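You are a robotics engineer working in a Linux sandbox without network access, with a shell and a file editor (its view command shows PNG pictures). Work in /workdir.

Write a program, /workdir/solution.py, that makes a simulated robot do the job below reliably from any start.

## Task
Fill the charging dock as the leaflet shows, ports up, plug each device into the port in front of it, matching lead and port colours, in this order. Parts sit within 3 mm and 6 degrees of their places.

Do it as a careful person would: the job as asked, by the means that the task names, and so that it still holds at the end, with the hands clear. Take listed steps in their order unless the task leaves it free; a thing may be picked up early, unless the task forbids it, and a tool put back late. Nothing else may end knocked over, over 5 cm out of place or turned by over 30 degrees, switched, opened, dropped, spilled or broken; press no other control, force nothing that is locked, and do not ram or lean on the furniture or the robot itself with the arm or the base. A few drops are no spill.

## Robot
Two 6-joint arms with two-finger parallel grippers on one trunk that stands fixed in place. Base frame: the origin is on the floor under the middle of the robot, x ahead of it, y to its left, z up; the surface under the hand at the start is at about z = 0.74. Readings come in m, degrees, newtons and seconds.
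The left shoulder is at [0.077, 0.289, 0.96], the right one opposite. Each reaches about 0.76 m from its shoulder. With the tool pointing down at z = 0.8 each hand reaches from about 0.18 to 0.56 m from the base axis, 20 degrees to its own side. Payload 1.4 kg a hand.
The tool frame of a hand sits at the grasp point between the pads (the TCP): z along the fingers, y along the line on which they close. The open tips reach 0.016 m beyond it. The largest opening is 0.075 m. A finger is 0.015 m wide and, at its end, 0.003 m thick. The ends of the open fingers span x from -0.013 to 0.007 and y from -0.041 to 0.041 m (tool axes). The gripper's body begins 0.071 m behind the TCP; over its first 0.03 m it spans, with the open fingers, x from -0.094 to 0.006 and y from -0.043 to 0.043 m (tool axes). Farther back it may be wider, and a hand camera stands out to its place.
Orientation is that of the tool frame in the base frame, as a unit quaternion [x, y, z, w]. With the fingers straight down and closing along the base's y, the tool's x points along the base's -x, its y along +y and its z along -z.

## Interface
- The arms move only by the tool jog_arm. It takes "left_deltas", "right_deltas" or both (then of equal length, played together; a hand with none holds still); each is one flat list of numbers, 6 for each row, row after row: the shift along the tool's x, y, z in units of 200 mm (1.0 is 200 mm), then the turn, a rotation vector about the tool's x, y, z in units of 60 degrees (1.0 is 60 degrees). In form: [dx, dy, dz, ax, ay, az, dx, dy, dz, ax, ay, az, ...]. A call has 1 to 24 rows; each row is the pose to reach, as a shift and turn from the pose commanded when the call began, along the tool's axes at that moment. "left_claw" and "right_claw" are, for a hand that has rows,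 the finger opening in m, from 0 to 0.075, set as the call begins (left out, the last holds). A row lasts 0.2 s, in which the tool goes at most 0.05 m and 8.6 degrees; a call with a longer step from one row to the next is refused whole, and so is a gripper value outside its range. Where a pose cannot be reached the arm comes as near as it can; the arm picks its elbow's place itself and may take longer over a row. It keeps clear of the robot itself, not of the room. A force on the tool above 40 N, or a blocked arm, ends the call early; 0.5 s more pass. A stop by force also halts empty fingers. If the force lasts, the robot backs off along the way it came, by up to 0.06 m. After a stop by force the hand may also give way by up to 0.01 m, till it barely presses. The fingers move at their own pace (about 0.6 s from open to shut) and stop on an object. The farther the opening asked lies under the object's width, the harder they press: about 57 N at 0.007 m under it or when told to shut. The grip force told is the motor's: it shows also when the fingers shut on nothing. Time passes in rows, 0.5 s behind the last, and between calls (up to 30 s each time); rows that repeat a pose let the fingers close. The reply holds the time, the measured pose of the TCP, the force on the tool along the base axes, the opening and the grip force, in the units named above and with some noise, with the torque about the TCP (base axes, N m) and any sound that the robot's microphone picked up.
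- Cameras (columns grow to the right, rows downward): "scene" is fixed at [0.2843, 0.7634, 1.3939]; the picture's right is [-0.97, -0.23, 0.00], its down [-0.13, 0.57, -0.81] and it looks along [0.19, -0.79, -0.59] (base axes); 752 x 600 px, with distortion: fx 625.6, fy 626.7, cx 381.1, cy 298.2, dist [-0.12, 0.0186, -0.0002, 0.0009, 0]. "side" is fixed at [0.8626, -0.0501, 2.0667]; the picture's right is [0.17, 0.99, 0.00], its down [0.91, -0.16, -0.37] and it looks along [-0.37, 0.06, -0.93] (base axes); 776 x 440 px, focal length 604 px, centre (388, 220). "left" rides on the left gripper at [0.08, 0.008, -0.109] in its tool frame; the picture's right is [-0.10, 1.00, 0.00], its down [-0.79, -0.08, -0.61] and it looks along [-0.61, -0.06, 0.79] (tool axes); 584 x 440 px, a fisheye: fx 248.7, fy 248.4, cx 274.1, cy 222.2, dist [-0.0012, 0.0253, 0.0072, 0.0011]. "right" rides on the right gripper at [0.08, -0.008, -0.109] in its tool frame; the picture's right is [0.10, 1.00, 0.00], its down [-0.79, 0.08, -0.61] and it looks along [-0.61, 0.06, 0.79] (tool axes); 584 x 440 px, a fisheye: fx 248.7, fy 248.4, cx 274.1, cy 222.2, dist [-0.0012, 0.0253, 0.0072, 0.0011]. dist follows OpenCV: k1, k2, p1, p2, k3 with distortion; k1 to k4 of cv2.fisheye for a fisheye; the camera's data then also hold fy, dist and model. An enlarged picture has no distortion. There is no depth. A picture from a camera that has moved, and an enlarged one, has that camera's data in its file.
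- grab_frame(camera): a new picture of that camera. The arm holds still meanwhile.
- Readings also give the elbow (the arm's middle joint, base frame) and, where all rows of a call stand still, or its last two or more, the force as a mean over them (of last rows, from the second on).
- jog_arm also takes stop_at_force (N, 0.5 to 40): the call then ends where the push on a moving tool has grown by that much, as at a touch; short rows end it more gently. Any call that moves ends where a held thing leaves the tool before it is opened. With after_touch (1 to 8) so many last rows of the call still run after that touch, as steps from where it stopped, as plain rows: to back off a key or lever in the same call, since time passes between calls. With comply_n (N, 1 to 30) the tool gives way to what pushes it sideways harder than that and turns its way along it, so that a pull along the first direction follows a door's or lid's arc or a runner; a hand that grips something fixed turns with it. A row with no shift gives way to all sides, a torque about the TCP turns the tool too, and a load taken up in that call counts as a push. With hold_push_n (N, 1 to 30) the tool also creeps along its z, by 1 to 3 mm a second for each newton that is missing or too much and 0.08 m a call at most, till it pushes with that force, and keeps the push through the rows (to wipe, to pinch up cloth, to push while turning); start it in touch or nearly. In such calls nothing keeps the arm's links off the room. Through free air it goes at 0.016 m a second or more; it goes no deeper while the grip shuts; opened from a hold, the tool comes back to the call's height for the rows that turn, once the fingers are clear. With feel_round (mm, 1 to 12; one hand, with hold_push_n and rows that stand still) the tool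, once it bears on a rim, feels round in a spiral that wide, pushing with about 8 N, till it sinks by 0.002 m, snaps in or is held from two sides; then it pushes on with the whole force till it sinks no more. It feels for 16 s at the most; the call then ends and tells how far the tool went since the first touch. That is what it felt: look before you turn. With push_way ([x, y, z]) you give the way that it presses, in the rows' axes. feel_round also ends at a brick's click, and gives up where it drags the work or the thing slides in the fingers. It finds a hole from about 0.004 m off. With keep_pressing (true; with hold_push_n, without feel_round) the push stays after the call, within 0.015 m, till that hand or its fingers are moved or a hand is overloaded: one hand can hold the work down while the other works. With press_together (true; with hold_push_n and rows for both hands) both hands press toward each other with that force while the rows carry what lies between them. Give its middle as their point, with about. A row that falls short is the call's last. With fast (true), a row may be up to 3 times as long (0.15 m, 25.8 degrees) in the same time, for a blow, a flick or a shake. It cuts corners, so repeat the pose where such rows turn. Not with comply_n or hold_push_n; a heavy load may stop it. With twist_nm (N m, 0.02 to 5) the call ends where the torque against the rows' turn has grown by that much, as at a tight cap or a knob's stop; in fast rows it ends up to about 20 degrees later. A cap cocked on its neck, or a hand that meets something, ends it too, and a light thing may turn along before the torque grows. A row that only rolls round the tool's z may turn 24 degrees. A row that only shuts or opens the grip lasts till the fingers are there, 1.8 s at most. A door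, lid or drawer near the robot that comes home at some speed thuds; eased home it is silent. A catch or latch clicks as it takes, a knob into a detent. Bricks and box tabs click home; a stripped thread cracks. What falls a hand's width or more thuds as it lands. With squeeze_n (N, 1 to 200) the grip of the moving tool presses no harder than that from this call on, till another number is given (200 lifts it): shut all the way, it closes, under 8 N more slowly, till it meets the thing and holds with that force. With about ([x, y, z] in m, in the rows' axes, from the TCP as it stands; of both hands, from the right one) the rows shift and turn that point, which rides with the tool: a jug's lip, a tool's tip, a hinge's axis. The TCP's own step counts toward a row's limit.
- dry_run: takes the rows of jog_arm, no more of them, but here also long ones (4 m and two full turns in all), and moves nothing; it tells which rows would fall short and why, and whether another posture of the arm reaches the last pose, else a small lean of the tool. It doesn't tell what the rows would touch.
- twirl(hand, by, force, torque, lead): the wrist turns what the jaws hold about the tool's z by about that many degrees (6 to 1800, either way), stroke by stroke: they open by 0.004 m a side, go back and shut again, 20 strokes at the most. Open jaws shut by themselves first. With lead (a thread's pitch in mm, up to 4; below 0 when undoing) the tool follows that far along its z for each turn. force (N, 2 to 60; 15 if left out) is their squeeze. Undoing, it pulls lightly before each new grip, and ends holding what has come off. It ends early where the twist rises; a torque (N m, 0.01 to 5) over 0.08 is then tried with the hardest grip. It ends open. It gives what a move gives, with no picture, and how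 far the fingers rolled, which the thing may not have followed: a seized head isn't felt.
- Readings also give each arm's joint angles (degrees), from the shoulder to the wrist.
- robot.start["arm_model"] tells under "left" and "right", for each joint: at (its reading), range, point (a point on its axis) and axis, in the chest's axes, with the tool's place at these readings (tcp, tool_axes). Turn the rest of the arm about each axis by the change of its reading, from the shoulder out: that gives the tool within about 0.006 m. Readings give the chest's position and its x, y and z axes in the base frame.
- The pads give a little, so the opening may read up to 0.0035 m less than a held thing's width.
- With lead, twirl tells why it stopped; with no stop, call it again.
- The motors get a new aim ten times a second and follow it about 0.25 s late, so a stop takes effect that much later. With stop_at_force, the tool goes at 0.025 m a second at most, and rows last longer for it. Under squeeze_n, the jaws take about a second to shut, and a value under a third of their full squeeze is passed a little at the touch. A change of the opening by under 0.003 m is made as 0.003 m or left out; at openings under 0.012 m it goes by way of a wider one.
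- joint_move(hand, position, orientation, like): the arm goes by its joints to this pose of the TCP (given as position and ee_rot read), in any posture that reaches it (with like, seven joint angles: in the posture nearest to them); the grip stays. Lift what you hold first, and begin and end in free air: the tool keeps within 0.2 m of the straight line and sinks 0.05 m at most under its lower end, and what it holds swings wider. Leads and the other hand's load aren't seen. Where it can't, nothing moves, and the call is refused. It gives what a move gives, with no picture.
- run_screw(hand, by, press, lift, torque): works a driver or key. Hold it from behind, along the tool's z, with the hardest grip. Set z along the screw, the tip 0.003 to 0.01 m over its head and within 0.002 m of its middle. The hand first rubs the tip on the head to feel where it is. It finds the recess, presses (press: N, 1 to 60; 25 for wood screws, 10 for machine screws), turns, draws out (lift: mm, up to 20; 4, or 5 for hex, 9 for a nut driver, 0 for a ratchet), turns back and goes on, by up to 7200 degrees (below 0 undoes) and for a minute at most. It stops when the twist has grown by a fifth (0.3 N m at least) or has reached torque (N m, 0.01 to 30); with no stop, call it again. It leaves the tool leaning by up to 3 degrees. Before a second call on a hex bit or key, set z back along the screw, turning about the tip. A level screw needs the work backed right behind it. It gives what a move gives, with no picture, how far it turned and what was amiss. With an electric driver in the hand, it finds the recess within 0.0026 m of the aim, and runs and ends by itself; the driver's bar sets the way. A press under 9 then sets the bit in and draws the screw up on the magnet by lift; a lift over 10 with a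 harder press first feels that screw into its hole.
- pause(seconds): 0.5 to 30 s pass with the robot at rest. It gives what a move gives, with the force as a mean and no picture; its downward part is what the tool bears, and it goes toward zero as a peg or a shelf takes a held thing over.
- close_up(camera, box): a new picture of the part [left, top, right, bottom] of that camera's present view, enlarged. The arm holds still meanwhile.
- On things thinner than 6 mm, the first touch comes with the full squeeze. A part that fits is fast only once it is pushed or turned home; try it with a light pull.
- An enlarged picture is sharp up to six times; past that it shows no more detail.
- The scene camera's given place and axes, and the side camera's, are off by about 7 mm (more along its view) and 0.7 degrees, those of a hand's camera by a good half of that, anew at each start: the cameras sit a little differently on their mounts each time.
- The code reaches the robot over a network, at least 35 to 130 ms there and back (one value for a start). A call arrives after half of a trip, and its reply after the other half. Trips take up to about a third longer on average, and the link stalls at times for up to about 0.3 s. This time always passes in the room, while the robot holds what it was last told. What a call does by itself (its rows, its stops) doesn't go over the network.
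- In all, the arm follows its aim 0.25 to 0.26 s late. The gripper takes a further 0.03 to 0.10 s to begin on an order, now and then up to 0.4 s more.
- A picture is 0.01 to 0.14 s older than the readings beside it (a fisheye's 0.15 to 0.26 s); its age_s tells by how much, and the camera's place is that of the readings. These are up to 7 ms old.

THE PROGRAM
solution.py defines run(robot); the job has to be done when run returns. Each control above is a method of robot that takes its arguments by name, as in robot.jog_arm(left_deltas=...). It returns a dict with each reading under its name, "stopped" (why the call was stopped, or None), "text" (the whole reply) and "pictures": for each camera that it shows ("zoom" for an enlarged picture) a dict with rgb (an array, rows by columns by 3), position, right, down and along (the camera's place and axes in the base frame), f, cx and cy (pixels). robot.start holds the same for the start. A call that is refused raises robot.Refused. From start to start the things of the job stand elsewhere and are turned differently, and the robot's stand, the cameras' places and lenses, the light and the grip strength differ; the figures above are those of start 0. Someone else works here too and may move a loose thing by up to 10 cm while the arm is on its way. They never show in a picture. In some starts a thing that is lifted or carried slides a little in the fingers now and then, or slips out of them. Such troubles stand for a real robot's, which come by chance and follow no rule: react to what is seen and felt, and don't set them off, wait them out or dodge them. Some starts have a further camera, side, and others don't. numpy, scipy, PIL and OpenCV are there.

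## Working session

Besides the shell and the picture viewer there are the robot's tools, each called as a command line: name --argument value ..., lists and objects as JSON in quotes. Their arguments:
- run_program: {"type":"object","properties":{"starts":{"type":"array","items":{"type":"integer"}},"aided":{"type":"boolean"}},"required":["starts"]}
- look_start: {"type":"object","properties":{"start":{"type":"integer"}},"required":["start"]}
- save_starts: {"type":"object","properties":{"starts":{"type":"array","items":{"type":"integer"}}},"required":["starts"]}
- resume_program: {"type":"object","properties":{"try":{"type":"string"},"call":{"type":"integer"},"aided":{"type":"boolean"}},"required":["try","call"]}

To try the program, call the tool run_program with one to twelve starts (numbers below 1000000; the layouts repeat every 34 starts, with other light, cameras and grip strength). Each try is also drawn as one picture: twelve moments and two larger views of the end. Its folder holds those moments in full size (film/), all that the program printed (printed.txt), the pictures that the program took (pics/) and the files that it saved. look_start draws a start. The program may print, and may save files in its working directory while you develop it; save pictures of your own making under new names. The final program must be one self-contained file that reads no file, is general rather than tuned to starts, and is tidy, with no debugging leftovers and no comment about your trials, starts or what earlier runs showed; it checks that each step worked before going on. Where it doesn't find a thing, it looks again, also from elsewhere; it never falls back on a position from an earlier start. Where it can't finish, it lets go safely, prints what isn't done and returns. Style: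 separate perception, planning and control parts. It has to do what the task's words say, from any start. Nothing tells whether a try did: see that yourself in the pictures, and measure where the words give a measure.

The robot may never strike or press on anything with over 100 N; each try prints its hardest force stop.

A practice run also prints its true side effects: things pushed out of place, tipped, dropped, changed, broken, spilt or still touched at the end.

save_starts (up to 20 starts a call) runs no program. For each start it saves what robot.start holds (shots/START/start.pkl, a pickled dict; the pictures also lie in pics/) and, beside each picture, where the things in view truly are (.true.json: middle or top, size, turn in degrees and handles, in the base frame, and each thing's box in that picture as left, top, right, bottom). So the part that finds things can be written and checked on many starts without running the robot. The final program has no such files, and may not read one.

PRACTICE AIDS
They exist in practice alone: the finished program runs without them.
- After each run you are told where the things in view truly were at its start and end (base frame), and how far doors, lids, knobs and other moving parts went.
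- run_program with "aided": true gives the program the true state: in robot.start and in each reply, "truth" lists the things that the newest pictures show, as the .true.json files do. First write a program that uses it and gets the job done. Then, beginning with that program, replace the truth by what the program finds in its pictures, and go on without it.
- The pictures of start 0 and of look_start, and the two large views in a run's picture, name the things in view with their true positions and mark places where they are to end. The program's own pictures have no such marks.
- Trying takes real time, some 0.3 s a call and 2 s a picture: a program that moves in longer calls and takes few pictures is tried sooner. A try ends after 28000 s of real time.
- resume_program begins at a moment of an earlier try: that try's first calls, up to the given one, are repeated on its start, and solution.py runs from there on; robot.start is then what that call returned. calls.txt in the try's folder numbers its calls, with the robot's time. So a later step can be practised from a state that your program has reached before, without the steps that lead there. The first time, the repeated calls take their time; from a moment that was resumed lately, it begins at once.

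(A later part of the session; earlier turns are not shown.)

```bash
cd /workdir && cat src/40_scene.py src/54_plan.py src/70_arm.py
```

```text
# ======================================================================
# Perception: what is known of the table
# ======================================================================

UNEXPLORED = Solid.box(pose((0.5, 0, 0.81)), (0.64, 1.2, 0.15))
TABLE_AREA = np.array([(0.17, -0.66), (0.8, 0.62)])


@dataclass(eq=False)
class Place:
    """Where a part can be left: on the table, `depth` deep in its `host` or else in the dock, or to the other hand's `taking`."""
    seat: np.ndarray
    depth: float = 0.0
    host: "Part" = None
    fee: float = 0.0
    taking: "Grip" = None

    @property
    def frame(self):
        return self.seat if self.host is None else self.host.frame @ self.seat

    @property
    def is_socket(self):
        return self.host is not None and self.host.shape.has_port

    @property
    def most_tilt(self):
        """How far from upright a hand may work here."""
        return 58 if self.depth else 100

    @property
    def mouth(self):
        return self.frame @ pose(self.depth * Z)


@dataclass(eq=False)
class Part:
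    """A loose thing. It has no frame while it is lost or held, and no place unless it was left in one."""
    shape: Shape
    frame: np.ndarray = None
    place: Place = None
    snapped: bool = False

    @property
    def middle(self):
        return apply(self.frame, self.shape.body.centre)

    @property
    def depth(self):
        return self.place.depth if self.place else 0.0

    @property
    def solid(self):
        return self.shape.solid(self.frame)

    @property
    def standing(self):
        return self.frame is not None and self.frame[2, 2] > 0.9

    @property
    def is_loose_plug(self):
        return self.shape.is_plug and not self.depth

    @property
    def grip_frame(self):
        """The pose to plan a grip on."""
        return squared(self.shape, self.frame) if self.is_loose_plug else self.frame

    def sits_in(self, places):
        """Whether the part is in one of some places, the right way up and all the way down."""
        if self.place not in places or not self.standing:
            return False
        return self.snapped if self.shape.is_plug else abs(self.height) < 3 * MM

    @property
    def height(self):
        """How far the part stands above its place."""
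        return (inverse(self.place.frame) @ self.frame)[2, 3]

    def forget(self):
        self.frame, self.place, self.snapped = None, None, False


@dataclass(eq=False)
class Lead:
    """A lead's plugs, the dock's port and the device's socket that they belong in, and the `haunt` to look for them first."""
    wide: Part
    narrow: Part
    port: Place
    socket: Place
    haunt: np.ndarray = None
    tugs: int = 0
    attempts: int = 0

    @property
    def colour(self):
        return self.wide.shape.body.tint

    @property
    def ends(self):
        return (self.wide, self.port), (self.narrow, self.socket)

    @property
    def open_ends(self):
        return [(plug, goal) for plug, goal in self.ends if not plug.sits_in([goal])]

    @property
    def loose_plugs(self):
        return [plug for plug in (self.wide, self.narrow) if plug.is_loose_plug]

    @property
    def waiting_spot(self):
        """Where on the table a plug's tip is handiest: toward the right shoulder, with the cord stretched out from the port."""
        port = self.port.frame[:3, 3]
        back = np.clip(port[0] - 0.21, 0.2, 0.25)
        return np.array([port[0] - back, port[1] - np.sqrt(0.27 ** 2 - back ** 2), TABLE_Z])

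    @property
    def outward(self):
        return unit((self.waiting_spot - self.port.frame[:3, 3]) * (1, 1, 0))

    @property
    def is_laid_out(self):
        """Whether the narrow plug will stay within reach when the wide one is taken to its port."""
        if len(self.loose_plugs) < 2 or self.tugs >= 3:
            return True
        return self.narrow.frame is not None and np.linalg.norm(self.narrow.middle - self.waiting_spot) < 0.085

    def tether(self, plug=None):
        """Where the cord leaves a seated plug, other than the given one; None if there is none."""
        tails = [apply(other.frame, other.shape.size[2] * Z) for other, _ in self.ends if other.depth and other is not plug]
        return tails[0] if tails else None

    def can_reach(self, point):
        return self.tether() is None or np.linalg.norm(point - self.tether()) < LEAD_LENGTH

    @property
    def tips(self):
        return np.array([plug.frame[:3, 3] for plug in self.loose_plugs if plug.frame is not None])

    def distance_to_tips(self, points):
        return np.linalg.norm(points[:, None] - self.tips, axis=-1).min(1)

    def stir(self):
        """Forgets where the loose plugs were: the cord drags them along."""
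        for plug in self.loose_plugs:
            plug.forget()


class Scene:
    """The dock and the parts, in a base frame that is pinned to the dock."""

    def __init__(self):
        self.dock, self.slots, self.pockets, self.leads = None, [], [], []
        self.rack = Part(RACK)
        self.rack_slots = [Place(slot, RACK.size[2] - slot[2, 3], self.rack) for slot in RACK_SLOTS]
        self.dividers = [Part(DIVIDER, None, place) for place in self.rack_slots[1:]]
        self.devices = [Part(DEVICES[0], None, self.rack_slots[0])] + [Part(shape) for shape in DEVICES[1:]]
        self.plugs = []
        self.cells = level_grid(*TABLE_AREA.T, TABLE_Z, 4 * MM)
        self.bare = np.zeros(self.cells.shape[:2], bool)
        self.surveyed = False

    @property
    def parts(self):
        return [self.rack, *self.dividers, *self.devices, *self.plugs]

    def set_dock(self, frame):
        self.dock = frame
        self.slots, self.pockets, ports = (
            [Place(frame @ pose((x, y, -depth)), depth) for y in ys]
            for x, ys, depth in ((ROW_X, SLOT_Y, SLOT_DEPTH), (ROW_X, BAY_Y, POCKET_DEPTH), (PORT_X, BAY_Y, WIDE_PLUGS[0].tip)))
        for wide, narrow, port, device in zip(WIDE_PLUGS, NARROW_PLUGS, ports, self.devices):
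            socket = Place(pose((device.shape.size[2] - narrow.tip) * Z), narrow.tip, device)
            self.leads.append(Lead(Part(wide), Part(narrow), port, socket))
            self.plugs += self.leads[-1].loose_plugs

    def set_rack(self, frame):
        """Puts the rack somewhere, with all that stands in it."""
        self.rack.frame = frame
        for part in self.within(self.rack_slots):
            part.frame = part.place.frame

    def loose_ends(self):
        """What is not done yet."""
        ends = [(part, self.slots) for part in self.dividers]
        ends += [(part, self.pockets[k:k + 1]) for k, part in enumerate(self.devices)]
        ends += [(plug, [goal]) for lead in self.leads for plug, goal in lead.ends]
        return [part for part, goals in ends if not part.sits_in(goals)]

    def lead_of(self, plug):
        return next(lead for lead in self.leads if plug in (lead.wide, lead.narrow))

    def within(self, places):
        return [part for part in self.parts if part.place in places]

    def empty(self, places):
        return [place for place in places if not any(part.place is place for part in self.parts)]

    def solids(self, *without):
        """Everything of known place, but for some parts."""
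        solids = [part.solid for part in self.parts if part.frame is not None and part not in without]
        if self.dock is not None:
            solids += [solid.placed(self.dock) for solid in DOCK_SOLIDS]
        return solids + ROBOT_STAND

    def obstacles(self, *without):
        """What an arm has to keep clear of: till the next survey after a surprise, that is the whole table."""
        return self.solids(*without) + [UNEXPLORED] * (not self.surveyed)

    def landmarks(self, place, view):
        """The edges of what a deep place is in."""
        host = place.host
        if host is None:
            return DOCK_EDGES.placed(self.dock)
        edges = shape_edges(host.shape, view, host.frame)
        return (Edges.join([edges, RACK_EDGES]) if host is self.rack else edges).placed(host.frame)

    def note_bare(self, view):
        """Keeps track of where nothing lies on the table."""
        ratios = cv2.GaussianBlur(view.image, (0, 0), 0.8) / view.table
        other = np.max([likeness(ratios, name) for name in (*COLOURS, "black")], 0)
        bare = view.sample(view.project(self.cells), (other < 0.1 + 1.5 * likeness(ratios, "table")).astype(np.float32))
        seen = view.sees(self.cells, self.solids())
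        self.bare[seen] = bare[seen] > 0.5

    def free_spots(self, part, room):
        """Points of the table with nothing else within some distance."""
        free = self.bare.copy()
        if part.frame is not None:
            free |= part.solid.distance(self.cells + 3 * MM * Z) < 8 * MM
        for solid in self.solids(part):
            free &= solid.distance(self.cells + 3 * MM * Z) > 6 * MM
        spots = ndimage.distance_transform_edt(np.pad(free, 1), 4 * MM)[1:-1, 1:-1] > room
        return self.cells[::7, ::7][spots[::7, ::7]]


# ======================================================================
# Planning: keeping clear
# ======================================================================

@dataclass
class Load:
    """What a hand carries: points in the tool frame, a length of lead that hangs down, and where a lead is tied."""
    points: np.ndarray
    hanging: float = 0.0
    tether: np.ndarray = None
    leash: float = 0.0

    def spare(self, tools):
        """How much farther from its tether the hand could go."""
        return np.inf if self.tether is None else self.leash - np.linalg.norm(tools[..., :3, 3] - self.tether, axis=-1)


NO_LOAD = Load(np.zeros((0, 3)))


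def hand_spheres(openings):
    """Centres and radii of spheres that cover the hand at one or more openings, with least to spare at the fingertips."""
    groups = []
    for z, opening in itertools.product((15.5, 11, 6, 0, -6, -12, -19, -27, -35, -44, -53, -62, -71), np.ravel(openings)):
        points = np.vstack(finger_section(z, opening, 3 + int((16 - z) / 12)))
        groups.append((points / MM, np.clip((10 - z) / 12, 0, 5)))
    groups += [(lattice((-80, -56, -32, -8), (-36, -12, 12, 36), [-86]), 22), (lattice([-44], [0], (-120, -150, -185)), 40),
               (lattice(range(0, 80, 13), (-5, 5), [-118]), 10), (lattice([87], (-9, 9), [-118]), 19)]
    return (np.vstack([points for points, _ in groups]) * MM,
            np.concatenate([np.full(len(points), radius) for points, radius in groups]) * MM)


class Planner:
    """Tests poses of one arm against the things around it and finds ways between them."""

    MARGIN = 16 * MM
    EFFORT = np.array([1.0, 0.8, 0.6, 0.5, 0.5, 0.35])

    def __init__(self, chain, calibration):
        self.chain, self.calibration = chain, calibration
        self.random = np.random.default_rng(0)

    def slack(self, tools):
        return self.chain.slack(self.calibration.reading_for(tools))

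    def solids(self, tool, opening):
        """The arm's links, its wrist and then its gripper at a pose."""
        joints, axes, _ = self.calibration.bent(self.calibration.posture(self.calibration.reading_for(tool)))
        crossing = (tool @ self.chain.crossing)[:3]
        bones = [*joints[:4], crossing, crossing + 0.055 * self.chain.side * axes[4]]
        rods = [Solid.rod(start, end, 0.09) for start, end in zip(bones, bones[1:])]
        return rods + [solid.placed(tool) for solid in [*WRIST_SOLIDS, *gripper_solids(opening)]]

    def clearance(self, tools, solids, opening, load=NO_LOAD):
        """How far the arm and its load stay from the table and the solids, for a stack of poses."""
        hand, radii = hand_spheres(opening)
        joints, axes, _ = self.chain.links(self.chain.solve(tools)[0])
        forearm = joints[:, 2:3] + np.linspace(0.4, 1, 4)[:, None] * (joints[:, 3:4] - joints[:, 2:3])
        motor = (tools @ self.chain.crossing)[:, None, :3] + 0.06 * self.chain.side * axes[:, 4:5]
        lead = tools[:, None, :3, 3] - np.arange(load.hanging - 0.025, 0, -0.02)[:, None] * Z
        centres = np.concatenate([apply(tools, np.vstack([hand, load.points])), forearm, motor, lead], 1)
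        radii = np.r_[radii, np.zeros(len(load.points)), np.full(5, 0.047), np.full(lead.shape[1], 0.025)]
        radii = np.broadcast_to(radii, centres.shape[:2])
        room = centres[..., 2] - TABLE_Z - radii
        for solid in solids:
            low, high = solid.corners.min(0), solid.corners.max(0)
            near = np.maximum(low - centres, centres - high).max(-1) < radii + 2 * self.MARGIN
            room[near] = np.minimum(room[near], solid.distance(centres[near]) - radii[near])
        return np.minimum(np.minimum(room.min(1), load.spare(tools)), 2 * self.MARGIN)

    def sweep(self, start, goal, step, degrees):
        """Tool poses on the straight way between two sets of joint angles, without the first."""
        coarse = self.chain.forward(np.linspace(start, goal, 13))
        distance, angle = apart(coarse[:-1], coarse[1:])
        count = int(12 * max(distance.max() / step, angle.max() / degrees)) + 1
        return self.chain.forward(np.linspace(start, goal, count + 1)[1:])

    def route(self, start, goal, solids, opening, load=NO_LOAD):
        """Joint angles of the corners of a free way between two tool poses."""
        ends = np.array([start, goal])
        tight = self.clearance(ends, solids, opening, load)
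        end_angles, end_slack = self.chain.solve(ends)[0], self.slack(ends).min()

        def free(a, b):
            tools = self.sweep(a, b, 12 * MM, 4.0)
            reach = [distance + 0.002 * angle for distance, angle in (apart(end, tools) for end in ends)]
            needed = np.minimum(self.MARGIN, np.min(tight[:, None] + 0.15 * np.array(reach), 0)) - 1.5 * MM
            return (self.slack(tools).min() > min(1.0, end_slack - 0.5)
                    and np.all(self.clearance(tools, solids, opening, load) > needed))

        if self.slack(goal) < 0 or load.spare(goal) < -0.02:
            raise Setback("a pose is out of reach")
        if free(*end_angles):
            return end_angles
        for scatter in (0.6, 1.0, 1.5, 1.5):
            nodes = np.vstack([end_angles, self.stopovers(ends, scatter, solids, opening, load)])
            cost = np.linalg.norm((nodes[:, None] - nodes) * self.EFFORT, axis=-1) + 8.0
            cost[0, 1] = cost[1, 0] = 0
            known = set()
            for _ in range(120):
                lengths, before = dijkstra(cost, indices=1, return_predecessors=True)
                if np.isinf(lengths[0]):
                    break
                path = [0]
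                while path[-1] != 1:
                    path.append(before[path[-1]])
                for a, b in zip(path, path[1:]):
                    if (a, b) not in known and not free(nodes[a], nodes[b]):
                        cost[a, b] = cost[b, a] = 0
                        break
                    known.add((a, b))
                else:
                    return nodes[path]
        raise Setback("no free way for the arm")

    def stopovers(self, ends, scatter, solids, opening, load):
        """Free postures above both ends of a way and around its middle."""
        lifts = lattice((0, -0.03, -0.07), [0], (0.025, 0.05, 0.09, 0.14))
        above = np.concatenate([shifted(end, lifts) for end in ends])
        a, b = self.chain.solve(ends)[0]
        angles = a + self.random.random((260, 1)) * (b - a)
        angles += scatter * (self.random.normal(size=(260, 6)) * (8, 12, 14, 18, 10, 18) + (0, -10, 0, -8, 0, 0))
        tools = np.concatenate([above, self.chain.forward(np.clip(angles, *self.chain.limits.T))])
        tools = tools[self.slack(tools) > 3]
        return self.chain.solve(tools[self.clearance(tools, solids, opening, load) > self.MARGIN][:70])[0]

    def viewpoints(self, target, distances, solids, opening, elevation):
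        """Free tool poses from which the camera looks down on a point, ahead of the fingers."""
        count = 2500
        draw = lambda low, high: self.random.uniform(low, high, count)
        bearing = heading(target - self.chain.root)
        rotations = turn(Z, bearing) @ turn(X, draw(-30, 30)) @ hand_rotation(draw(-85, 85) - 0.4 * bearing, draw(-20, 55))
        sights = dot(rotations, (turn(-Y, draw(-2, 22)) @ Z)[:, None])
        eyes = target - sights * draw(*distances)[:, None]
        tools = pose(eyes - rotations @ self.calibration.mount[:3, 3], rotations)
        tools = tools[(self.slack(tools) > 7) & (-sights[:, 2] > np.sin(np.radians(elevation)))][:400]
        return tools[self.clearance(tools, solids, opening) > self.MARGIN] if len(tools) else tools


# ======================================================================
# Control: one arm
# ======================================================================

ROW_UNITS = np.r_[[0.2] * 3, [np.radians(60)] * 3]


class Arm:
    """Moves one arm to true poses and takes pictures with its camera.

    `offset` is what the calibration was last seen to miss; it fades as the hand goes elsewhere.
    """

    MOST_TRIM, NEGLIGIBLE = spreads(5, 1.5), spreads(0, 0.3)

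    def __init__(self, robot, name, chain):
        self.robot, self.name, self.chain = robot, name, chain
        self.lens = View(robot.start["pictures"][name])
        self.calibration = Calibration(chain, inverse(chain.tool) @ self.lens.told)
        self.planner = Planner(chain, self.calibration)
        self.table = self.lens.table
        self.partner, self.heard = None, set()
        self.take(robot.start)
        self.command = self.reading
        self.load = NO_LOAD
        self.offset, self.trim = np.zeros(6), np.zeros(6)

    def take(self, reply):
        rotation = Rotation.from_quat(reply[f"{self.name}_ee_rot"]).as_matrix()
        self.reading = pose(reply[f"{self.name}_position"], rotation)
        self.opening = float(np.clip(reply[f"{self.name}_width"], 0, WIDE_OPEN))
        self.force, self.squeeze = np.array(reply[f"{self.name}_ft_force"]), reply[f"{self.name}_finger_force"]
        self.heard |= {sound for sound in ("snap", "pop") if sound in str(reply.get("heard"))}

    @property
    def tool(self):
        """Where the tool truly is."""
        return nudged(self.calibration.true_tool(self.reading), self.offset)

    @property
    def aim(self):
        """Where the tool would be if nothing held it back."""
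        return nudged(self.calibration.true_tool(self.command), self.offset)

    def solids(self):
        return self.planner.solids(self.tool, self.opening)

    def play(self, tools, rest=1, claw=None, **options):
        """Runs through true poses, one a row. Tells whether it got to the end; a hard knock is a setback."""
        tools = np.concatenate([tools] + [tools[-1:]] * rest) @ inverse(nudged(np.eye(4), self.offset))
        readings = self.calibration.reading_for(tools)
        if claw is not None:
            options[f"{self.name}_claw"] = float(np.clip(claw, 0, WIDE_OPEN))
        for rows in np.array_split(readings, -(-len(readings) // 24)):
            deltas = (gap(self.command, rows) / ROW_UNITS).ravel().tolist()
            try:
                reply = self.robot.jog_arm(**{f"{self.name}_deltas": deltas}, **options)
            except self.robot.Refused as refusal:
                raise Setback(f"the {self.name} arm refused a move: {refusal}") from None
            self.take(reply)
            self.command = rows[-1]
            if reply["stopped"] or "out of reach" in reply["text"]:
                self.command = self.reading
                if reply["stopped"] and "as much as was asked" in reply["stopped"]:
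                    return False
                raise Setback(f"the {self.name} arm was stopped: {reply['stopped'] or 'out of reach'}")
        return True

    def slide(self, tool, step=12 * MM, **options):
        """Goes straight to a pose."""
        return self.play(line(self.aim, tool, step), **options)

    def travel(self, tool, solids, pace=1.0):
        """Goes to a pose by a free way."""
        corners = self.planner.route(self.aim, tool, solids + self.partner.solids(), self.opening, self.load)
        legs = [self.planner.sweep(a, b, pace * 42 * MM, pace * 7.5) for a, b in zip(corners, corners[1:])]
        rows = np.concatenate([np.concatenate([leg, leg[-1:]]) for leg in legs])
        distances, angles = apart(self.aim, rows)
        offsets = np.minimum.accumulate(np.exp(-(distances / 0.12) ** 2 - (angles / 45) ** 2))[:, None] * self.offset
        self.offset, self.trim = offsets[-1], np.zeros(6)
        self.play(nudged(rows, self.offset - offsets))
        distance, angle = apart(self.command, self.reading)
        if distance > 4 * MM or angle > 0.8:
            self.command = self.reading
            self.slide(tool)

    def settle(self, tool, swing_degrees=1.0):
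        """Goes to a pose close by, rocks the joints' friction off there and makes up for any sag."""
        rocking = ((-1) ** np.arange(9) * np.linspace(1, 0, 9))[:, None] * spreads(0, swing_degrees)
        for _ in range(2):
            self.play(np.concatenate([line(self.aim, tool, 6 * MM), nudged(tool, rocking)]), rest=0)
            lag = gap(self.command, self.reading)
            if np.all(np.abs(lag) < spreads(1.5, 0.5)):
                return
            trim = np.clip(self.trim + 0.8 * lag, -self.MOST_TRIM, self.MOST_TRIM)
            self.command, self.trim = nudged(self.command, trim - self.trim), trim

    def make_up(self, point=np.eye(4), share=1.0):
        """Adds to the coming moves a share of what a frame on the hand lags behind its aim, but for the last bit of its turn."""
        lag = gap(self.command @ point, self.reading @ point)
        lag -= np.clip(lag, -self.NEGLIGIBLE, self.NEGLIGIBLE)
        self.command = nudged(self.command @ point, lag * share) @ inverse(point)

    def set_fingers(self, opening, **options):
        self.play(self.aim[None], rest=3, claw=opening, **options)

    def reopen(self, opening, solids):
        """Changes the opening of empty fingers, first rising till they have the room."""
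        if abs(opening - self.opening) > 3 * MM:
            tools = shifted(self.aim, lattice((0, -0.03), [0], (0, 0.025, 0.05, 0.09)))
            room = np.min([self.planner.clearance(tools, solids, width) for width in np.linspace(self.opening, opening, 7)], 0)
            best = np.where(self.planner.slack(tools) > 2, np.minimum(room, 7 * MM), -1).argmax()
            if best:
                self.travel(tools[best], solids)
            self.set_fingers(opening)

    def rise(self, solids):
        """Goes up, and a little back if it must, till the hand is well clear."""
        tools = shifted(self.aim, lattice((0, -0.03), [0], np.arange(0, 0.17, 0.02)))
        room = np.minimum(self.planner.clearance(tools, solids, self.opening, self.load), Planner.MARGIN)
        best = np.where(self.planner.slack(tools) > 2, room, -1).argmax()
        if best:
            self.slide(tools[best], 20 * MM)

    def placed(self, view):
        view.frame = self.tool @ self.calibration.mount
        view.blockers = [solid.placed(self.tool) for solid in gripper_solids(self.opening)] + self.partner.solids()
        return view

    def posed(self, picture):
        view = View(picture, self.table)
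        self.reading = view.told @ inverse(self.calibration.nominal_mount)
        return self.placed(view)

    def ready(self):
        """The camera as it is now, for telling what it would see."""
        return self.placed(self.lens)

    def trust(self, view):
        """Takes the hand's pose from a view of its camera that has been set right."""
        self.offset = gap(self.calibration.true_tool(self.reading), view.frame @ inverse(self.calibration.mount))
        self.placed(view)

    def glance(self):
        """A wide picture."""
        return self.posed(self.robot.grab_frame(camera=self.name)["pictures"][self.name])

    def look(self, points, margin=6):
        """A close picture of some points, as far as the camera covers them."""
        box = self.ready().box_around(points, margin)
        return self.posed(self.robot.close_up(camera=self.name, box=box)["pictures"]["zoom"])
```

```bash
cd /workdir && cat src/10_parts.py src/56_grip.py src/58_places.py
```

```text
# ======================================================================
# The parts, by their own measures
# ======================================================================
# Dock frame: origin in the middle of the top face, x from the ports to the pockets,
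# y toward the red port, z up.

DOCK_SIZE = np.array([140, 260, 36]) * MM
DOCK_SOLIDS = [Solid.box(pose(-DOCK_SIZE[2] / 2 * Z), DOCK_SIZE), Solid.box(pose((0, 0, -0.032)), (0.026, 0.306, 0.008))]
ROW_X = 27 * MM
PORT_X = -43 * MM
SLOT_Y = np.array([112, 56, 0, -56, -112]) * MM
BAY_Y = np.array([84, 28, -28, -84]) * MM
SLOT_SIZE = np.array([56.7, 5.7]) * MM
POCKET_SIZES = np.array([[60.2, 11.3], [59.2, 27.2], [47.2, 18.2], [41.2, 33.2]]) * MM
SLOT_DEPTH, POCKET_DEPTH = 16 * MM, 22 * MM
COLOURS = ("red", "white", "blue", "yellow")
RING_SIZE = np.array([30, 36, 1]) * MM
SOCKET_RIM, SOCKET_HOLE = np.array([(5.2, 11.0), (3.8, 9.7)]) * MM
CORD_RADIUS, LEAD_LENGTH = 1.75 * MM, 0.38


@dataclass
class Tint:
    """A colour as multiples of the table's red, green and blue, and how far its logarithms stray."""
    ratios: tuple
    hue_spread: float = 0.22
    shade_spread: float = 0.45


TINTS = {
    "table": Tint((1.0, 1.0, 1.0), 0.025), "dock": Tint((0.43, 0.47, 0.58)), "hole": Tint((0.15, 0.16, 0.2)),
    "red": Tint((1.0, 0.38, 0.35), 0.25), "white": Tint((0.98, 1.005, 1.07), 0.033, 0.4),
    "blue": Tint((0.3, 0.62, 1.25), 0.3), "yellow": Tint((1.15, 1.0, 0.38), 0.25),
    "teal": Tint((0.25, 0.5, 0.55), 0.2), "pink": Tint((0.86, 0.64, 0.72), 0.08),
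    "grey": Tint((0.66, 0.675, 0.725), 0.04), "black": Tint((0.17, 0.17, 0.17), 0.3, 0.7),
    "wood": Tint((0.84, 0.71, 0.55), 0.06), "finger": Tint((0.3, 0.3, 0.33)),
}


@dataclass
class Block:
    """A box with rounded edges."""
    centre: np.ndarray
    size: np.ndarray
    rounding: float
    tint: str

    @staticmethod
    def upright(x, y, low, high, rounding, tint):
        """A block on the z axis; measures in millimetres."""
        return Block(np.array([0, 0, low + high]) / 2 * MM, np.array([x, y, high - low]) * MM, rounding * MM, tint)

    def solid(self):
        return Solid.box(pose(self.centre), self.size)


@dataclass(eq=False)
class Shape:
    """A loose part. Its frame sits at the end that goes in first, with the dock's axes when it is in place.

    `cover` are solids that go with it and may hide it.
    """
    name: str
    blocks: list
    has_port: bool = False
    cover: tuple = ()

    @property
    def body(self):
        return self.blocks[0]

    @property
    def size(self):
        return np.r_[self.body.size[:2], self.body.centre[2] + self.body.size[2] / 2]

    @property
    def is_plug(self):
        return len(self.blocks) > 1

    @property
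    def tip(self):
        """The length of a plug's metal end."""
        return self.blocks[1].size[2]

    @property
    def marks(self):
        """Points that tell a plug's ends apart, each with 1 where the lead's colour shows and 0 where not."""
        if not self.is_plug:
            return np.zeros((0, 4))
        behind = [(0, 0, self.size[2] + z * MM, 1) for z in (2.5, 6, 9.5)]
        return np.array(behind + [(0, 0, z * MM, 0) for z in (-4, -2, 3)])

    def solid(self, frame):
        return Solid.box(frame @ pose(self.size[2] / 2 * Z), self.size)

    def skin(self):
        """Points all over the part's edges and faces."""
        points = lattice(*(np.linspace(-0.5, 0.5, int(extent / (9 * MM)) + 2) for extent in self.size))
        return (points[np.abs(points).max(1) == 0.5] + 0.5 * Z) * self.size


DIVIDER = Shape("divider", [Block.upright(55.5, 4.5, 0, 60, 1.3, "grey")])
RACK = Shape("rack", [Block.upright(80, 219, 0, 20.5, 0.3, "wood")])
RACK_SLOTS = pose(lattice([0], np.arange(-88, 93, 36), [5]) * MM)
DEVICES = (
    Shape("phone", [Block.upright(59, 10, 0, 124, 2, "black")], True),
    Shape("big battery pack", [Block.upright(58, 26, 0, 104, 2.5, "white")], True),
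    Shape("slim battery pack", [Block.upright(46, 17, 0, 92, 2, "pink")], True),
    Shape("speaker", [Block.upright(40, 32, 0, 80, 2.5, "teal")], True),
)
WIDE_PLUGS = tuple(Shape(f"wide {colour} plug", [Block.upright(9, 16.8, 8.7, 34.4, 1.6, colour),
                                                 Block.upright(4.5, 12, 0, 8.7, 0.4, "")]) for colour in COLOURS)
NARROW_PLUGS = tuple(Shape(f"narrow {colour} plug", [Block.upright(7.5, 12.9, 6.5, 32.2, 1.3, colour),
                                                     Block.upright(2.7, 8.4, 0, 6.5, 0.4, "")]) for colour in COLOURS)


# The gripper, in the tool frame: a finger's reach toward -x and its thickness at each z, in millimetres.
FINGER_Z, FINGER_BACK, FINGER_THICKNESS = (-71, -62, -12, 15.5), (-94, -85, -31, -5), (28, 28, 7.7, 3)
FINGER_FRONT = 6
WIDE_OPEN = 0.075
PALM = Solid.box(pose((-0.044, 0, -0.086)), (0.1, 0.1, 0.03))
WRIST_SOLIDS = [Solid.box(pose((-0.044, 0, -0.16)), (0.075, 0.075, 0.13)),
                Solid.box(pose((0.05, 0, -0.118)), (0.11, 0.04, 0.035))]
ROBOT_STAND = [Solid.box(pose((0.06, y, 0.9)), (0.15, 0.14, 0.32)) for y in (-0.295, 0.295)]
ROBOT_STAND.append(Solid.box(pose((-0.02, 0, 0.8)), (0.37, 0.9, 0.2)))


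def finger_section(z, opening, across=2):
    """Points around both fingers at one depth."""
    xs = np.linspace(np.interp(z, FINGER_Z, FINGER_BACK), FINGER_FRONT, across)
    points = lattice(xs, (0, np.interp(z, FINGER_Z, FINGER_THICKNESS)), [z]) * MM + opening / 2 * Y
    return points, points * (1, -1, 1)


def gripper_solids(opening):
    sections = [finger_section(z, opening) for z in FINGER_Z]
    return [PALM] + [Solid.hull(np.vstack([section[side] for section in chosen]))
                     for side in (0, 1) for chosen in (sections[:3], sections[2:])]


# ======================================================================
# Planning: grips and the way of a part to its goal
# ======================================================================

PAD = np.array([0, 0, 8 * MM])
FINGERTIP = np.array([(-5, 0, 15.5), (6, 0, 15.5)]) * MM
HALF_TURNS = pose(rotation=turn(Z, np.array([0.0, 180.0])))
STAND_OFF = 35 * MM
GRIP_PLAYS, TAKING_PLAY, RELEASE_PLAY = (16 * MM, 7 * MM), 12 * MM, 7 * MM
PINCH_OPENING, PINCH_WIDTH = 13 * MM, 1.2 * MM


@dataclass
class Grip:
    """The tool's pose in a part's frame, and the part's width between the pads."""
    tool: np.ndarray
    width: float
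    fee: float = 0.0

    def opening(self, play):
        return min(self.width + play, WIDE_OPEN)

    def rolled(self, shape):
        """The same grip on a plug that has rolled a quarter turn between the fingers."""
        return Grip(pose(rotation=turn(Z, 90)) @ self.tool, shape.size[:2].sum() - self.width)

    def closed_at(self, tool):
        """The grip that results when the fingers close at another pose, and square the part up between them."""
        closing = self.tool[:3, 1]
        pad = apply(tool, PAD)
        rotation = spin(np.cross(tool[:3, 1], closing)) @ tool[:3, :3]
        return replace(self, tool=pose(pad - closing * (pad @ closing) - rotation @ PAD, rotation))


def grip_heights(shape, tilt):
    """Where along a part the pads may sit. On a plug, they can leave one end free for the other hand."""
    if not shape.is_plug:
        return [shape.size[2] - 14 * MM if abs(tilt) < 60 else shape.body.centre[2]]
    if abs(tilt) < 60:
        return shape.size[2] - np.array([11.5, 6, 3]) * MM
    if abs(tilt) > 140:
        return [shape.tip]
    return np.array([shape.tip, shape.size[2] - 2 * MM]) - 2 * MM * np.sign(tilt)


def grips_of(shape, standing):
    """Grips on a part's upper end and, if it doesn't stand, steep ones across it."""
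    tilts = (10, 25, 40, 53) if shape.is_plug else (-45, -25, -12, 0, 10, 20, 30, 40, 53)
    tilts += () if standing else (-135, -112, -90, -68, 70, 90, 110, 127) + (-155, 155) * shape.is_plug
    grips = []
    for yaw, tilt in itertools.product((0, 90, 180, 270), tilts):
        rotation, forward, edgewise = hand_rotation(yaw, tilt), turn(Z, yaw) @ X * np.sign(tilt), yaw % 180 == 90
        for rank, height in enumerate(grip_heights(shape, tilt)):
            point = height * Z - rotation @ PAD
            if 42 < abs(tilt) < 140:
                beyond = np.max((point + FINGERTIP @ rotation.T) @ forward) - np.abs(forward) @ shape.size / 2 + 1.2 * MM
                point = point - max(beyond, 0) * forward
            fee = 1.5 * edgewise + 0.5 * (tilt < 0) + (abs(tilt - 15) / 50 + rank ** 2 / 2 if abs(tilt) < 60 else abs(abs(tilt) - 90) / 80)
            grips.append(Grip(pose(point, rotation), shape.size[1 - edgewise], fee))
    return grips


def way_out(frames, tools):
    """The direction in which open fingers leave a part: backward if it stands, upward if it lies."""
    closing = tools[..., :3, 1]
    return np.where(np.abs(frames[..., 2, 2:3]) > 0.8, -tools[..., :3, 2], unit(Z - closing * closing[..., 2:]))


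class Itinerary:
    """The cheapest chain of grips, and of up to `relays` stopovers, by which the arms bring a part to a goal."""

    MOVE_FEE = 4.0

    def __init__(self, part, goals, stopovers, relays, planners, obstacles):
        self.part, self.planners, self.obstacles = part, planners, obstacles
        self.places = goals + stopovers
        self.ways = list(itertools.product(range(len(planners)), grips_of(part.shape, part.standing)))
        self.fees = np.array([place.fee for place in self.places])
        self.to_go = np.where(np.arange(len(self.places)) < len(goals), self.fees, np.inf)
        self.known_efforts = np.full((len(self.ways), len(self.places)), np.nan)
        for _ in range(relays):
            for way, onward in enumerate([self.onward(way) for way in range(len(self.ways))]):
                better = self.fees + onward < self.to_go
                self.to_go[better] = np.minimum(self.to_go[better], self.fees[better] + self.efforts(way, better) + onward)

    def efforts(self, way, chosen):
        """The efforts of one hand and grip at some of the places."""
        missing = np.flatnonzero(chosen & np.isnan(self.known_efforts[way]))
        if len(missing):
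            self.known_efforts[way, missing] = self.efforts_at([self.places[k] for k in missing], *self.ways[way], RELEASE_PLAY).min(1)
        return self.known_efforts[way, chosen]

    def onward(self, way):
        """What is left to pay once the part is held by one hand and grip."""
        useful = np.isfinite(self.to_go)
        return self.MOVE_FEE + np.min(self.efforts(way, useful) + self.to_go[useful], initial=np.inf)

    def efforts_at(self, places, hand, grip, play):
        """How awkward a grip is at each place, either way round; infinite where it can't be done."""
        planner = self.planners[hand]
        frames = np.array([place.frame for place in places])[:, None] @ HALF_TURNS
        rises = np.array([place.depth + 25 * MM for place in places])[:, None, None] * Z
        tools = frames @ grip.tool
        poses = np.array([tools, shifted(tools, rises), shifted(tools, STAND_OFF * way_out(frames, tools))])
        tilts = np.degrees(np.arccos(np.clip(-tools[..., 2, 2], -1, 1)))
        slack, hopeful = np.zeros(tilts.shape), (tilts < [[place.most_tilt] for place in places]) & (planner.chain.slack(tools) > -15)
        if hopeful.any():
            slack[hopeful] = planner.slack(poses[:, hopeful]).min(0)
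        efforts, reached = np.full(slack.shape, np.inf), slack > 3
        if reached.any():
            room = planner.clearance(poses[:, reached].reshape(-1, 4, 4), self.obstacles, (grip.width, grip.opening(play)))
            room = np.maximum(room.reshape(3, -1).min(0), 0) / MM
            eyes = (tools[reached] @ planner.calibration.mount)[:, :3, 3]
            hidden = ~in_sight(eyes, (frames[..., :3, 3] + rises - 22 * MM * Z)[reached], self.obstacles, 0.0)
            fees = grip.fee + hidden + np.maximum(tilts[reached] - 55, 0) / 9
            efforts[reached] = np.where(room > 0.3, fees + 8 / slack[reached] + 2 / (1 + room), np.inf)
        return efforts

    def best_grip(self):
        """The cost of the whole way from where the part is, and the hand, grip and play to begin it with."""
        here, best = [Place(self.part.grip_frame, self.part.depth)], (np.inf, None, None, None)
        for (way, (hand, grip)), play in itertools.product(enumerate(self.ways), GRIP_PLAYS):
            costs = self.efforts_at(here, hand, grip, play)[0] + 12 * MM / play
            if costs.min() + self.MOVE_FEE < best[0] and costs.min() + self.onward(way) < best[0]:
                best = costs.min() + self.onward(way), hand, Grip(HALF_TURNS[costs.argmin()] @ grip.tool, grip.width), play
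        return best

    def best_place(self, hand, grip):
        """The cost of the rest of the way with the part held in some grip, the next place, and its pose there."""
        touching = [place if place.depth else Place(shifted(place.frame, 4 * MM * Z)) for place in self.places]
        costs = self.efforts_at(touching, hand, grip, RELEASE_PLAY) + np.minimum(self.to_go, 100 + self.fees)[:, None]
        index, half_turn = np.unravel_index(costs.argmin(), costs.shape)
        return costs.min(), self.places[index], self.places[index].frame @ HALF_TURNS[half_turn]


DIRECTIONS = turn(Z, 137.5 * np.arange(800)) @ turn(X, np.degrees(np.arccos(np.linspace(-1, 1, 800)))) @ Z


def extents(grip, play):
    """Where, along each direction, the pieces of a gripping hand begin and where they end."""
    sections = [np.vstack(finger_section(z, grip.opening(play))) for z in FINGER_Z]
    bulky = [np.vstack(sections[:3]), PALM.corners] + [solid.corners for solid in WRIST_SOLIDS]
    pieces = [np.vstack(sections[2:])] + [1.15 * corners - 0.15 * corners.mean(0) for corners in bulky]
    heights = [apply(grip.tool, corners) @ DIRECTIONS.T for corners in pieces]
    return np.array([(piece.min(0), piece.max(0)) for piece in heights], np.float32).swapaxes(0, 1)


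class Passing(Itinerary):
    """The cheapest chain of grips by which a plug goes from hand to hand, up to `relays` times, and on to a goal."""

    def __init__(self, part, goals, meetings, relays, planners, obstacles):
        super().__init__(part, goals, [], 0, planners, obstacles)
        self.meetings = np.array([place.frame for place in meetings])
        self.hands = np.array([hand for hand, _ in self.ways])
        self.beginnings = np.array([extents(grip, TAKING_PLAY)[0] for _, grip in self.ways])
        self.strains, self.flanks = np.swapaxes([self.at_meetings(*way) for way in self.ways], 0, 1)
        self.rests = np.array([Itinerary.onward(self, way) for way in range(len(self.ways))])
        passes = np.array([self.passes(*way, *meeting).min(1) for way, *meeting in zip(self.ways, self.strains, self.flanks)])
        for _ in range(relays):
            self.rests = np.minimum(self.rests, np.min(passes + self.rests, 1))

    def onward(self, way):
        return self.rests[way]

    def at_meetings(self, hand, grip):
        """How awkward a hand and grip are at each meeting, and how far the wrist keeps to its own side there."""
        planner, tools = self.planners[hand], self.meetings @ grip.tool
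        flanks = planner.chain.side * ((tools @ planner.chain.crossing)[:, 1] - tools[:, 1, 3])
        strains = np.full(len(tools), np.inf)
        hopeful = (flanks > 0) & (tools[:, 2, 2] < 0.1) & (planner.chain.slack(tools) > 3)
        if hopeful.any():
            slack = planner.slack(tools[hopeful])
            room = planner.clearance(tools[hopeful], self.obstacles, grip.width)
            strains[hopeful] = np.where((slack > 8) & (room > Planner.MARGIN), 15 / slack, np.inf)
        return strains, flanks

    def passes(self, hand, grip, strains, flanks):
        """The cost of passing the plug from a hand and grip to each way, at each meeting."""
        others, fees = self.hands != hand, np.full(len(self.ways), np.inf)
        room = np.min([(self.beginnings[others] - end).max(-1).min(-1) for end in extents(grip, RELEASE_PLAY)[1]], 0) / MM
        fees[others] = np.where(room > 2, self.MOVE_FEE + 8 / np.maximum(room, 1), np.inf)
        return fees[:, None] + strains + np.where(flanks + self.flanks > 0.17, self.strains, np.inf)

    def best_place(self, hand, grip):
        costs = self.passes(hand, grip, *self.at_meetings(hand, grip)) + self.rests[:, None] - self.MOVE_FEE
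        direct = super().best_place(hand, grip)
        for way, meeting in zip(*np.unravel_index(np.argsort(costs, None)[:min(np.sum(costs < direct[0]), 200)], costs.shape)):
            frame, taking = self.meetings[meeting], self.ways[way][1]
            arms = (self.planners[hand], frame @ grip.tool), (self.planners[1 - hand], frame @ taking.tool)
            if all(planner.clearance(tool[None], other.solids(other_tool, 0.0)[:5], 0.0)[0] > Planner.MARGIN
                   for (planner, tool), (other, other_tool) in (arms, arms[::-1])):
                return costs[way, meeting], Place(frame, taking=taking), frame
        return direct


def table_places(part, stances, spots, yaws):
    """Places where a part rests on the table."""
    return [Place(frame, fee=1.0) for stance in stances for spot in spots for frame in resting(part.shape, stance, spot, yaws)]


def spots_near(scene, part, point, count):
    """The free spots, handy for the arms, that are nearest to a point and have room for a part."""
    spots = scene.free_spots(part, part.shape.size[0 if part.standing else 2] / 2 + 14 * MM)
    spots = spots[(spots[:, 0] > 0.24) & (spots[:, 0] < 0.56) & (np.abs(spots[:, 1]) < 0.46)]
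    return spots[np.argsort(np.linalg.norm(spots[:, :2] - point, axis=1))[:2 * count:2]]


def meetings(port):
    """Places in the air, within a lead's length of its port, at which a plug can change hands."""
    spot = port + 0.17 * unit(((0.3, 0, 0) - port) * (1, 1, 0))
    rotations = Rotation.random(1500, random_state=0).as_matrix()
    return [Place(frame) for frame in pose((max(spot[0], 0.32), spot[1], 0.93), rotations[rotations[:, 2, 2] > -0.3])]


def stopovers(scene, part, goals):
    """Places where a part can wait for another grip."""
    shape, places = part.shape, []
    if shape is DIVIDER:
        places = scene.empty(scene.slots + scene.rack_slots[1:])
    elif shape is DEVICES[0]:
        places = scene.empty(scene.rack_slots[:1])
    elif shape.has_port:
        places = table_places(part, STANDING, spots_near(scene, part, (0.34, 0), 45), np.arange(0, 180, 45.0))
    if not part.standing:
        places += table_places(part, LYING, spots_near(scene, part, (0.34, 0), 40)[::4], np.arange(0, 360, 30.0))
    return [place for place in places if place not in goals]


def itinerary(scene, part, goals, relays, planners, obstacles):
    """A part's way to some goals, with up to `relays` changes of grip: a plug changes hands, anything else is set down."""
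    if relays and part.shape.is_plug:
        return Passing(part, goals, meetings(scene.lead_of(part).port.frame[:3, 3]), relays, planners, obstacles)
    return Itinerary(part, goals, stopovers(scene, part, goals) if relays else [], relays, planners, obstacles)


def aside_places(scene, part, points):
    """Places on the table where a device stands well away from some points."""
    spots = spots_near(scene, part, (0.34, 0.3), 200)
    away = np.linalg.norm(spots[:, None, :2] - np.array(points)[:, :2], axis=-1).min(1)
    return table_places(part, STANDING, spots[away > min(0.24, away.max() - 0.04)][:30], np.arange(0, 180, 45.0))


def ways_to_lay(scene, lead, planner, load, tilt, splay):
    """Free ways to lay a hanging lead down toward its port, so that its plugs trail out to the waiting spot.

    The hand keeps its `tilt` if it can, and the angle `splay` that it had to the plugs when the lead still lay.
    """
    paid_out, solids = np.arange(-0.035, load.hanging + 0.02, 8 * MM)[:, None], scene.solids(*lead.loose_plugs)
    options = np.array(list(itertools.product((0, 0.03, 0.06, 0.09), range(-75, 76, 25), (0, -20, 20, -40), (0, 1), (0.02, 0.05))))
    for inset, skew, lean, mirrored, low in options[np.argsort(np.abs(options) @ (60, 0.04, 0.05, 0.3, 20))]:
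        rotation = hand_rotation(heading(lead.outward) + (splay if mirrored else -splay) + skew, tilt + lean)
        course = np.maximum(load.hanging - paid_out, low) * Z + (0.03 - inset - np.maximum(paid_out, 0)) * lead.outward
        tools = pose(lead.waiting_spot + course - rotation @ FINGERTIP.mean(0), rotation)
        if (planner.slack(tools[::-3]).min() > 3 and planner.slack(tools[0]) > 3
                and planner.clearance(tools[:1], solids, PINCH_OPENING, load)[0] > 5 * MM
                and planner.clearance(tools[::-3], solids, PINCH_OPENING).min() > 8 * MM):
            yield tools


def touching(spots, rotations):
    """Tool poses in which the lowest corner of the shut fingertips touches the table at some spots."""
    corners = np.vstack([FINGERTIP + 3 * MM * Y, FINGERTIP - 3 * MM * Y]) @ rotations.swapaxes(1, 2)
    weights = corners[..., 2:] < corners[..., 2:].min(1, keepdims=True) + 0.1 * MM
    return pose(spots * (1, 1, 0) + TABLE_Z * Z - np.sum(weights * corners, 1) / weights.sum(1), rotations)


def tugs(scene, lead, planner, points, yaws):
    """Ways to take a lead by its cord and lay it down anew, the best first: pinch, lift, load and laying."""
    nearest, tether = lead.distance_to_tips(points), lead.tether()
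    index, half_turn, tilt = lattice(range(len(points)), (0, 180), (-15, 0, 15, 30, 40, 45, 49)).astype(int).T
    tools = touching(points[index], hand_rotation(yaws[index] + half_turn, tilt))
    hanging = LEAD_LENGTH - nearest[index] - 0.015 if tether is None else nearest[index] + 0.01
    outward = (points[index] - planner.chain.root) * (1, 1, 0)
    handy = unit(outward) * np.clip(np.linalg.norm(outward, axis=1, keepdims=True), 0.24, 0.57)
    lifted = shifted(tools, handy - outward + (hanging[:, None] + 0.035) * Z)
    slack = np.minimum(planner.slack(tools), planner.slack(lifted))
    room = planner.clearance(shifted(tools, 6 * MM * Z), scene.solids(), PINCH_OPENING)
    splays = heading(lead.tips.mean(0) - points[index]) - yaws[index] - half_turn
    costs = (hanging + 0.02 * np.abs(np.cos(np.radians(splays))) if tether is None else np.abs(hanging - 0.08)) / 0.02
    costs = np.where((slack > 3) & (room > 4 * MM), costs + np.abs(tilt) / 40 + 8 / np.maximum(slack, 1), np.inf)
    for k in np.argsort(costs)[:min(np.isfinite(costs).sum(), 12)]:
        load = replace(NO_LOAD, hanging=hanging[k], tether=tether, leash=LEAD_LENGTH - 0.05 - hanging[k])
        yield from ((tools[k], lifted[k], load, laying) for laying in ways_to_lay(scene, lead, planner, load, tilt[k], splays[k]))


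def rakes(scene, lead, planner, points, yaws):
    """Strokes of the shut fingers that draw a far cord closer, the best first."""
    index, roll, tilt = lattice(range(len(points)), (0, -45, 45, -80, 80), (30, 40, 48, 55, 60)).astype(int).T
    outward = unit((points[index] - planner.chain.root) * (1, 1, 0))
    bearings = heading(outward)
    tools = touching(points[index] + 0.013 * outward, hand_rotation(bearings, tilt) @ turn(Z, roll))
    usable = (np.abs(wrap(yaws[index] - bearings, 180)) > 45) & (planner.slack(tools) > 3) & (points[index, 0] > 0.55)
    for k in np.argsort(tilt / 20 + np.abs(roll) / 90 - lead.distance_to_tips(points)[index] / 0.025):
        stroke = shifted(tools[k], -np.arange(0, 0.085, 0.005)[:, None] * outward[k])
        if usable[k] and planner.clearance(shifted(stroke, 6 * MM * Z), scene.solids(*scene.plugs), 0.0).min() > 4 * MM:
            yield stroke
```

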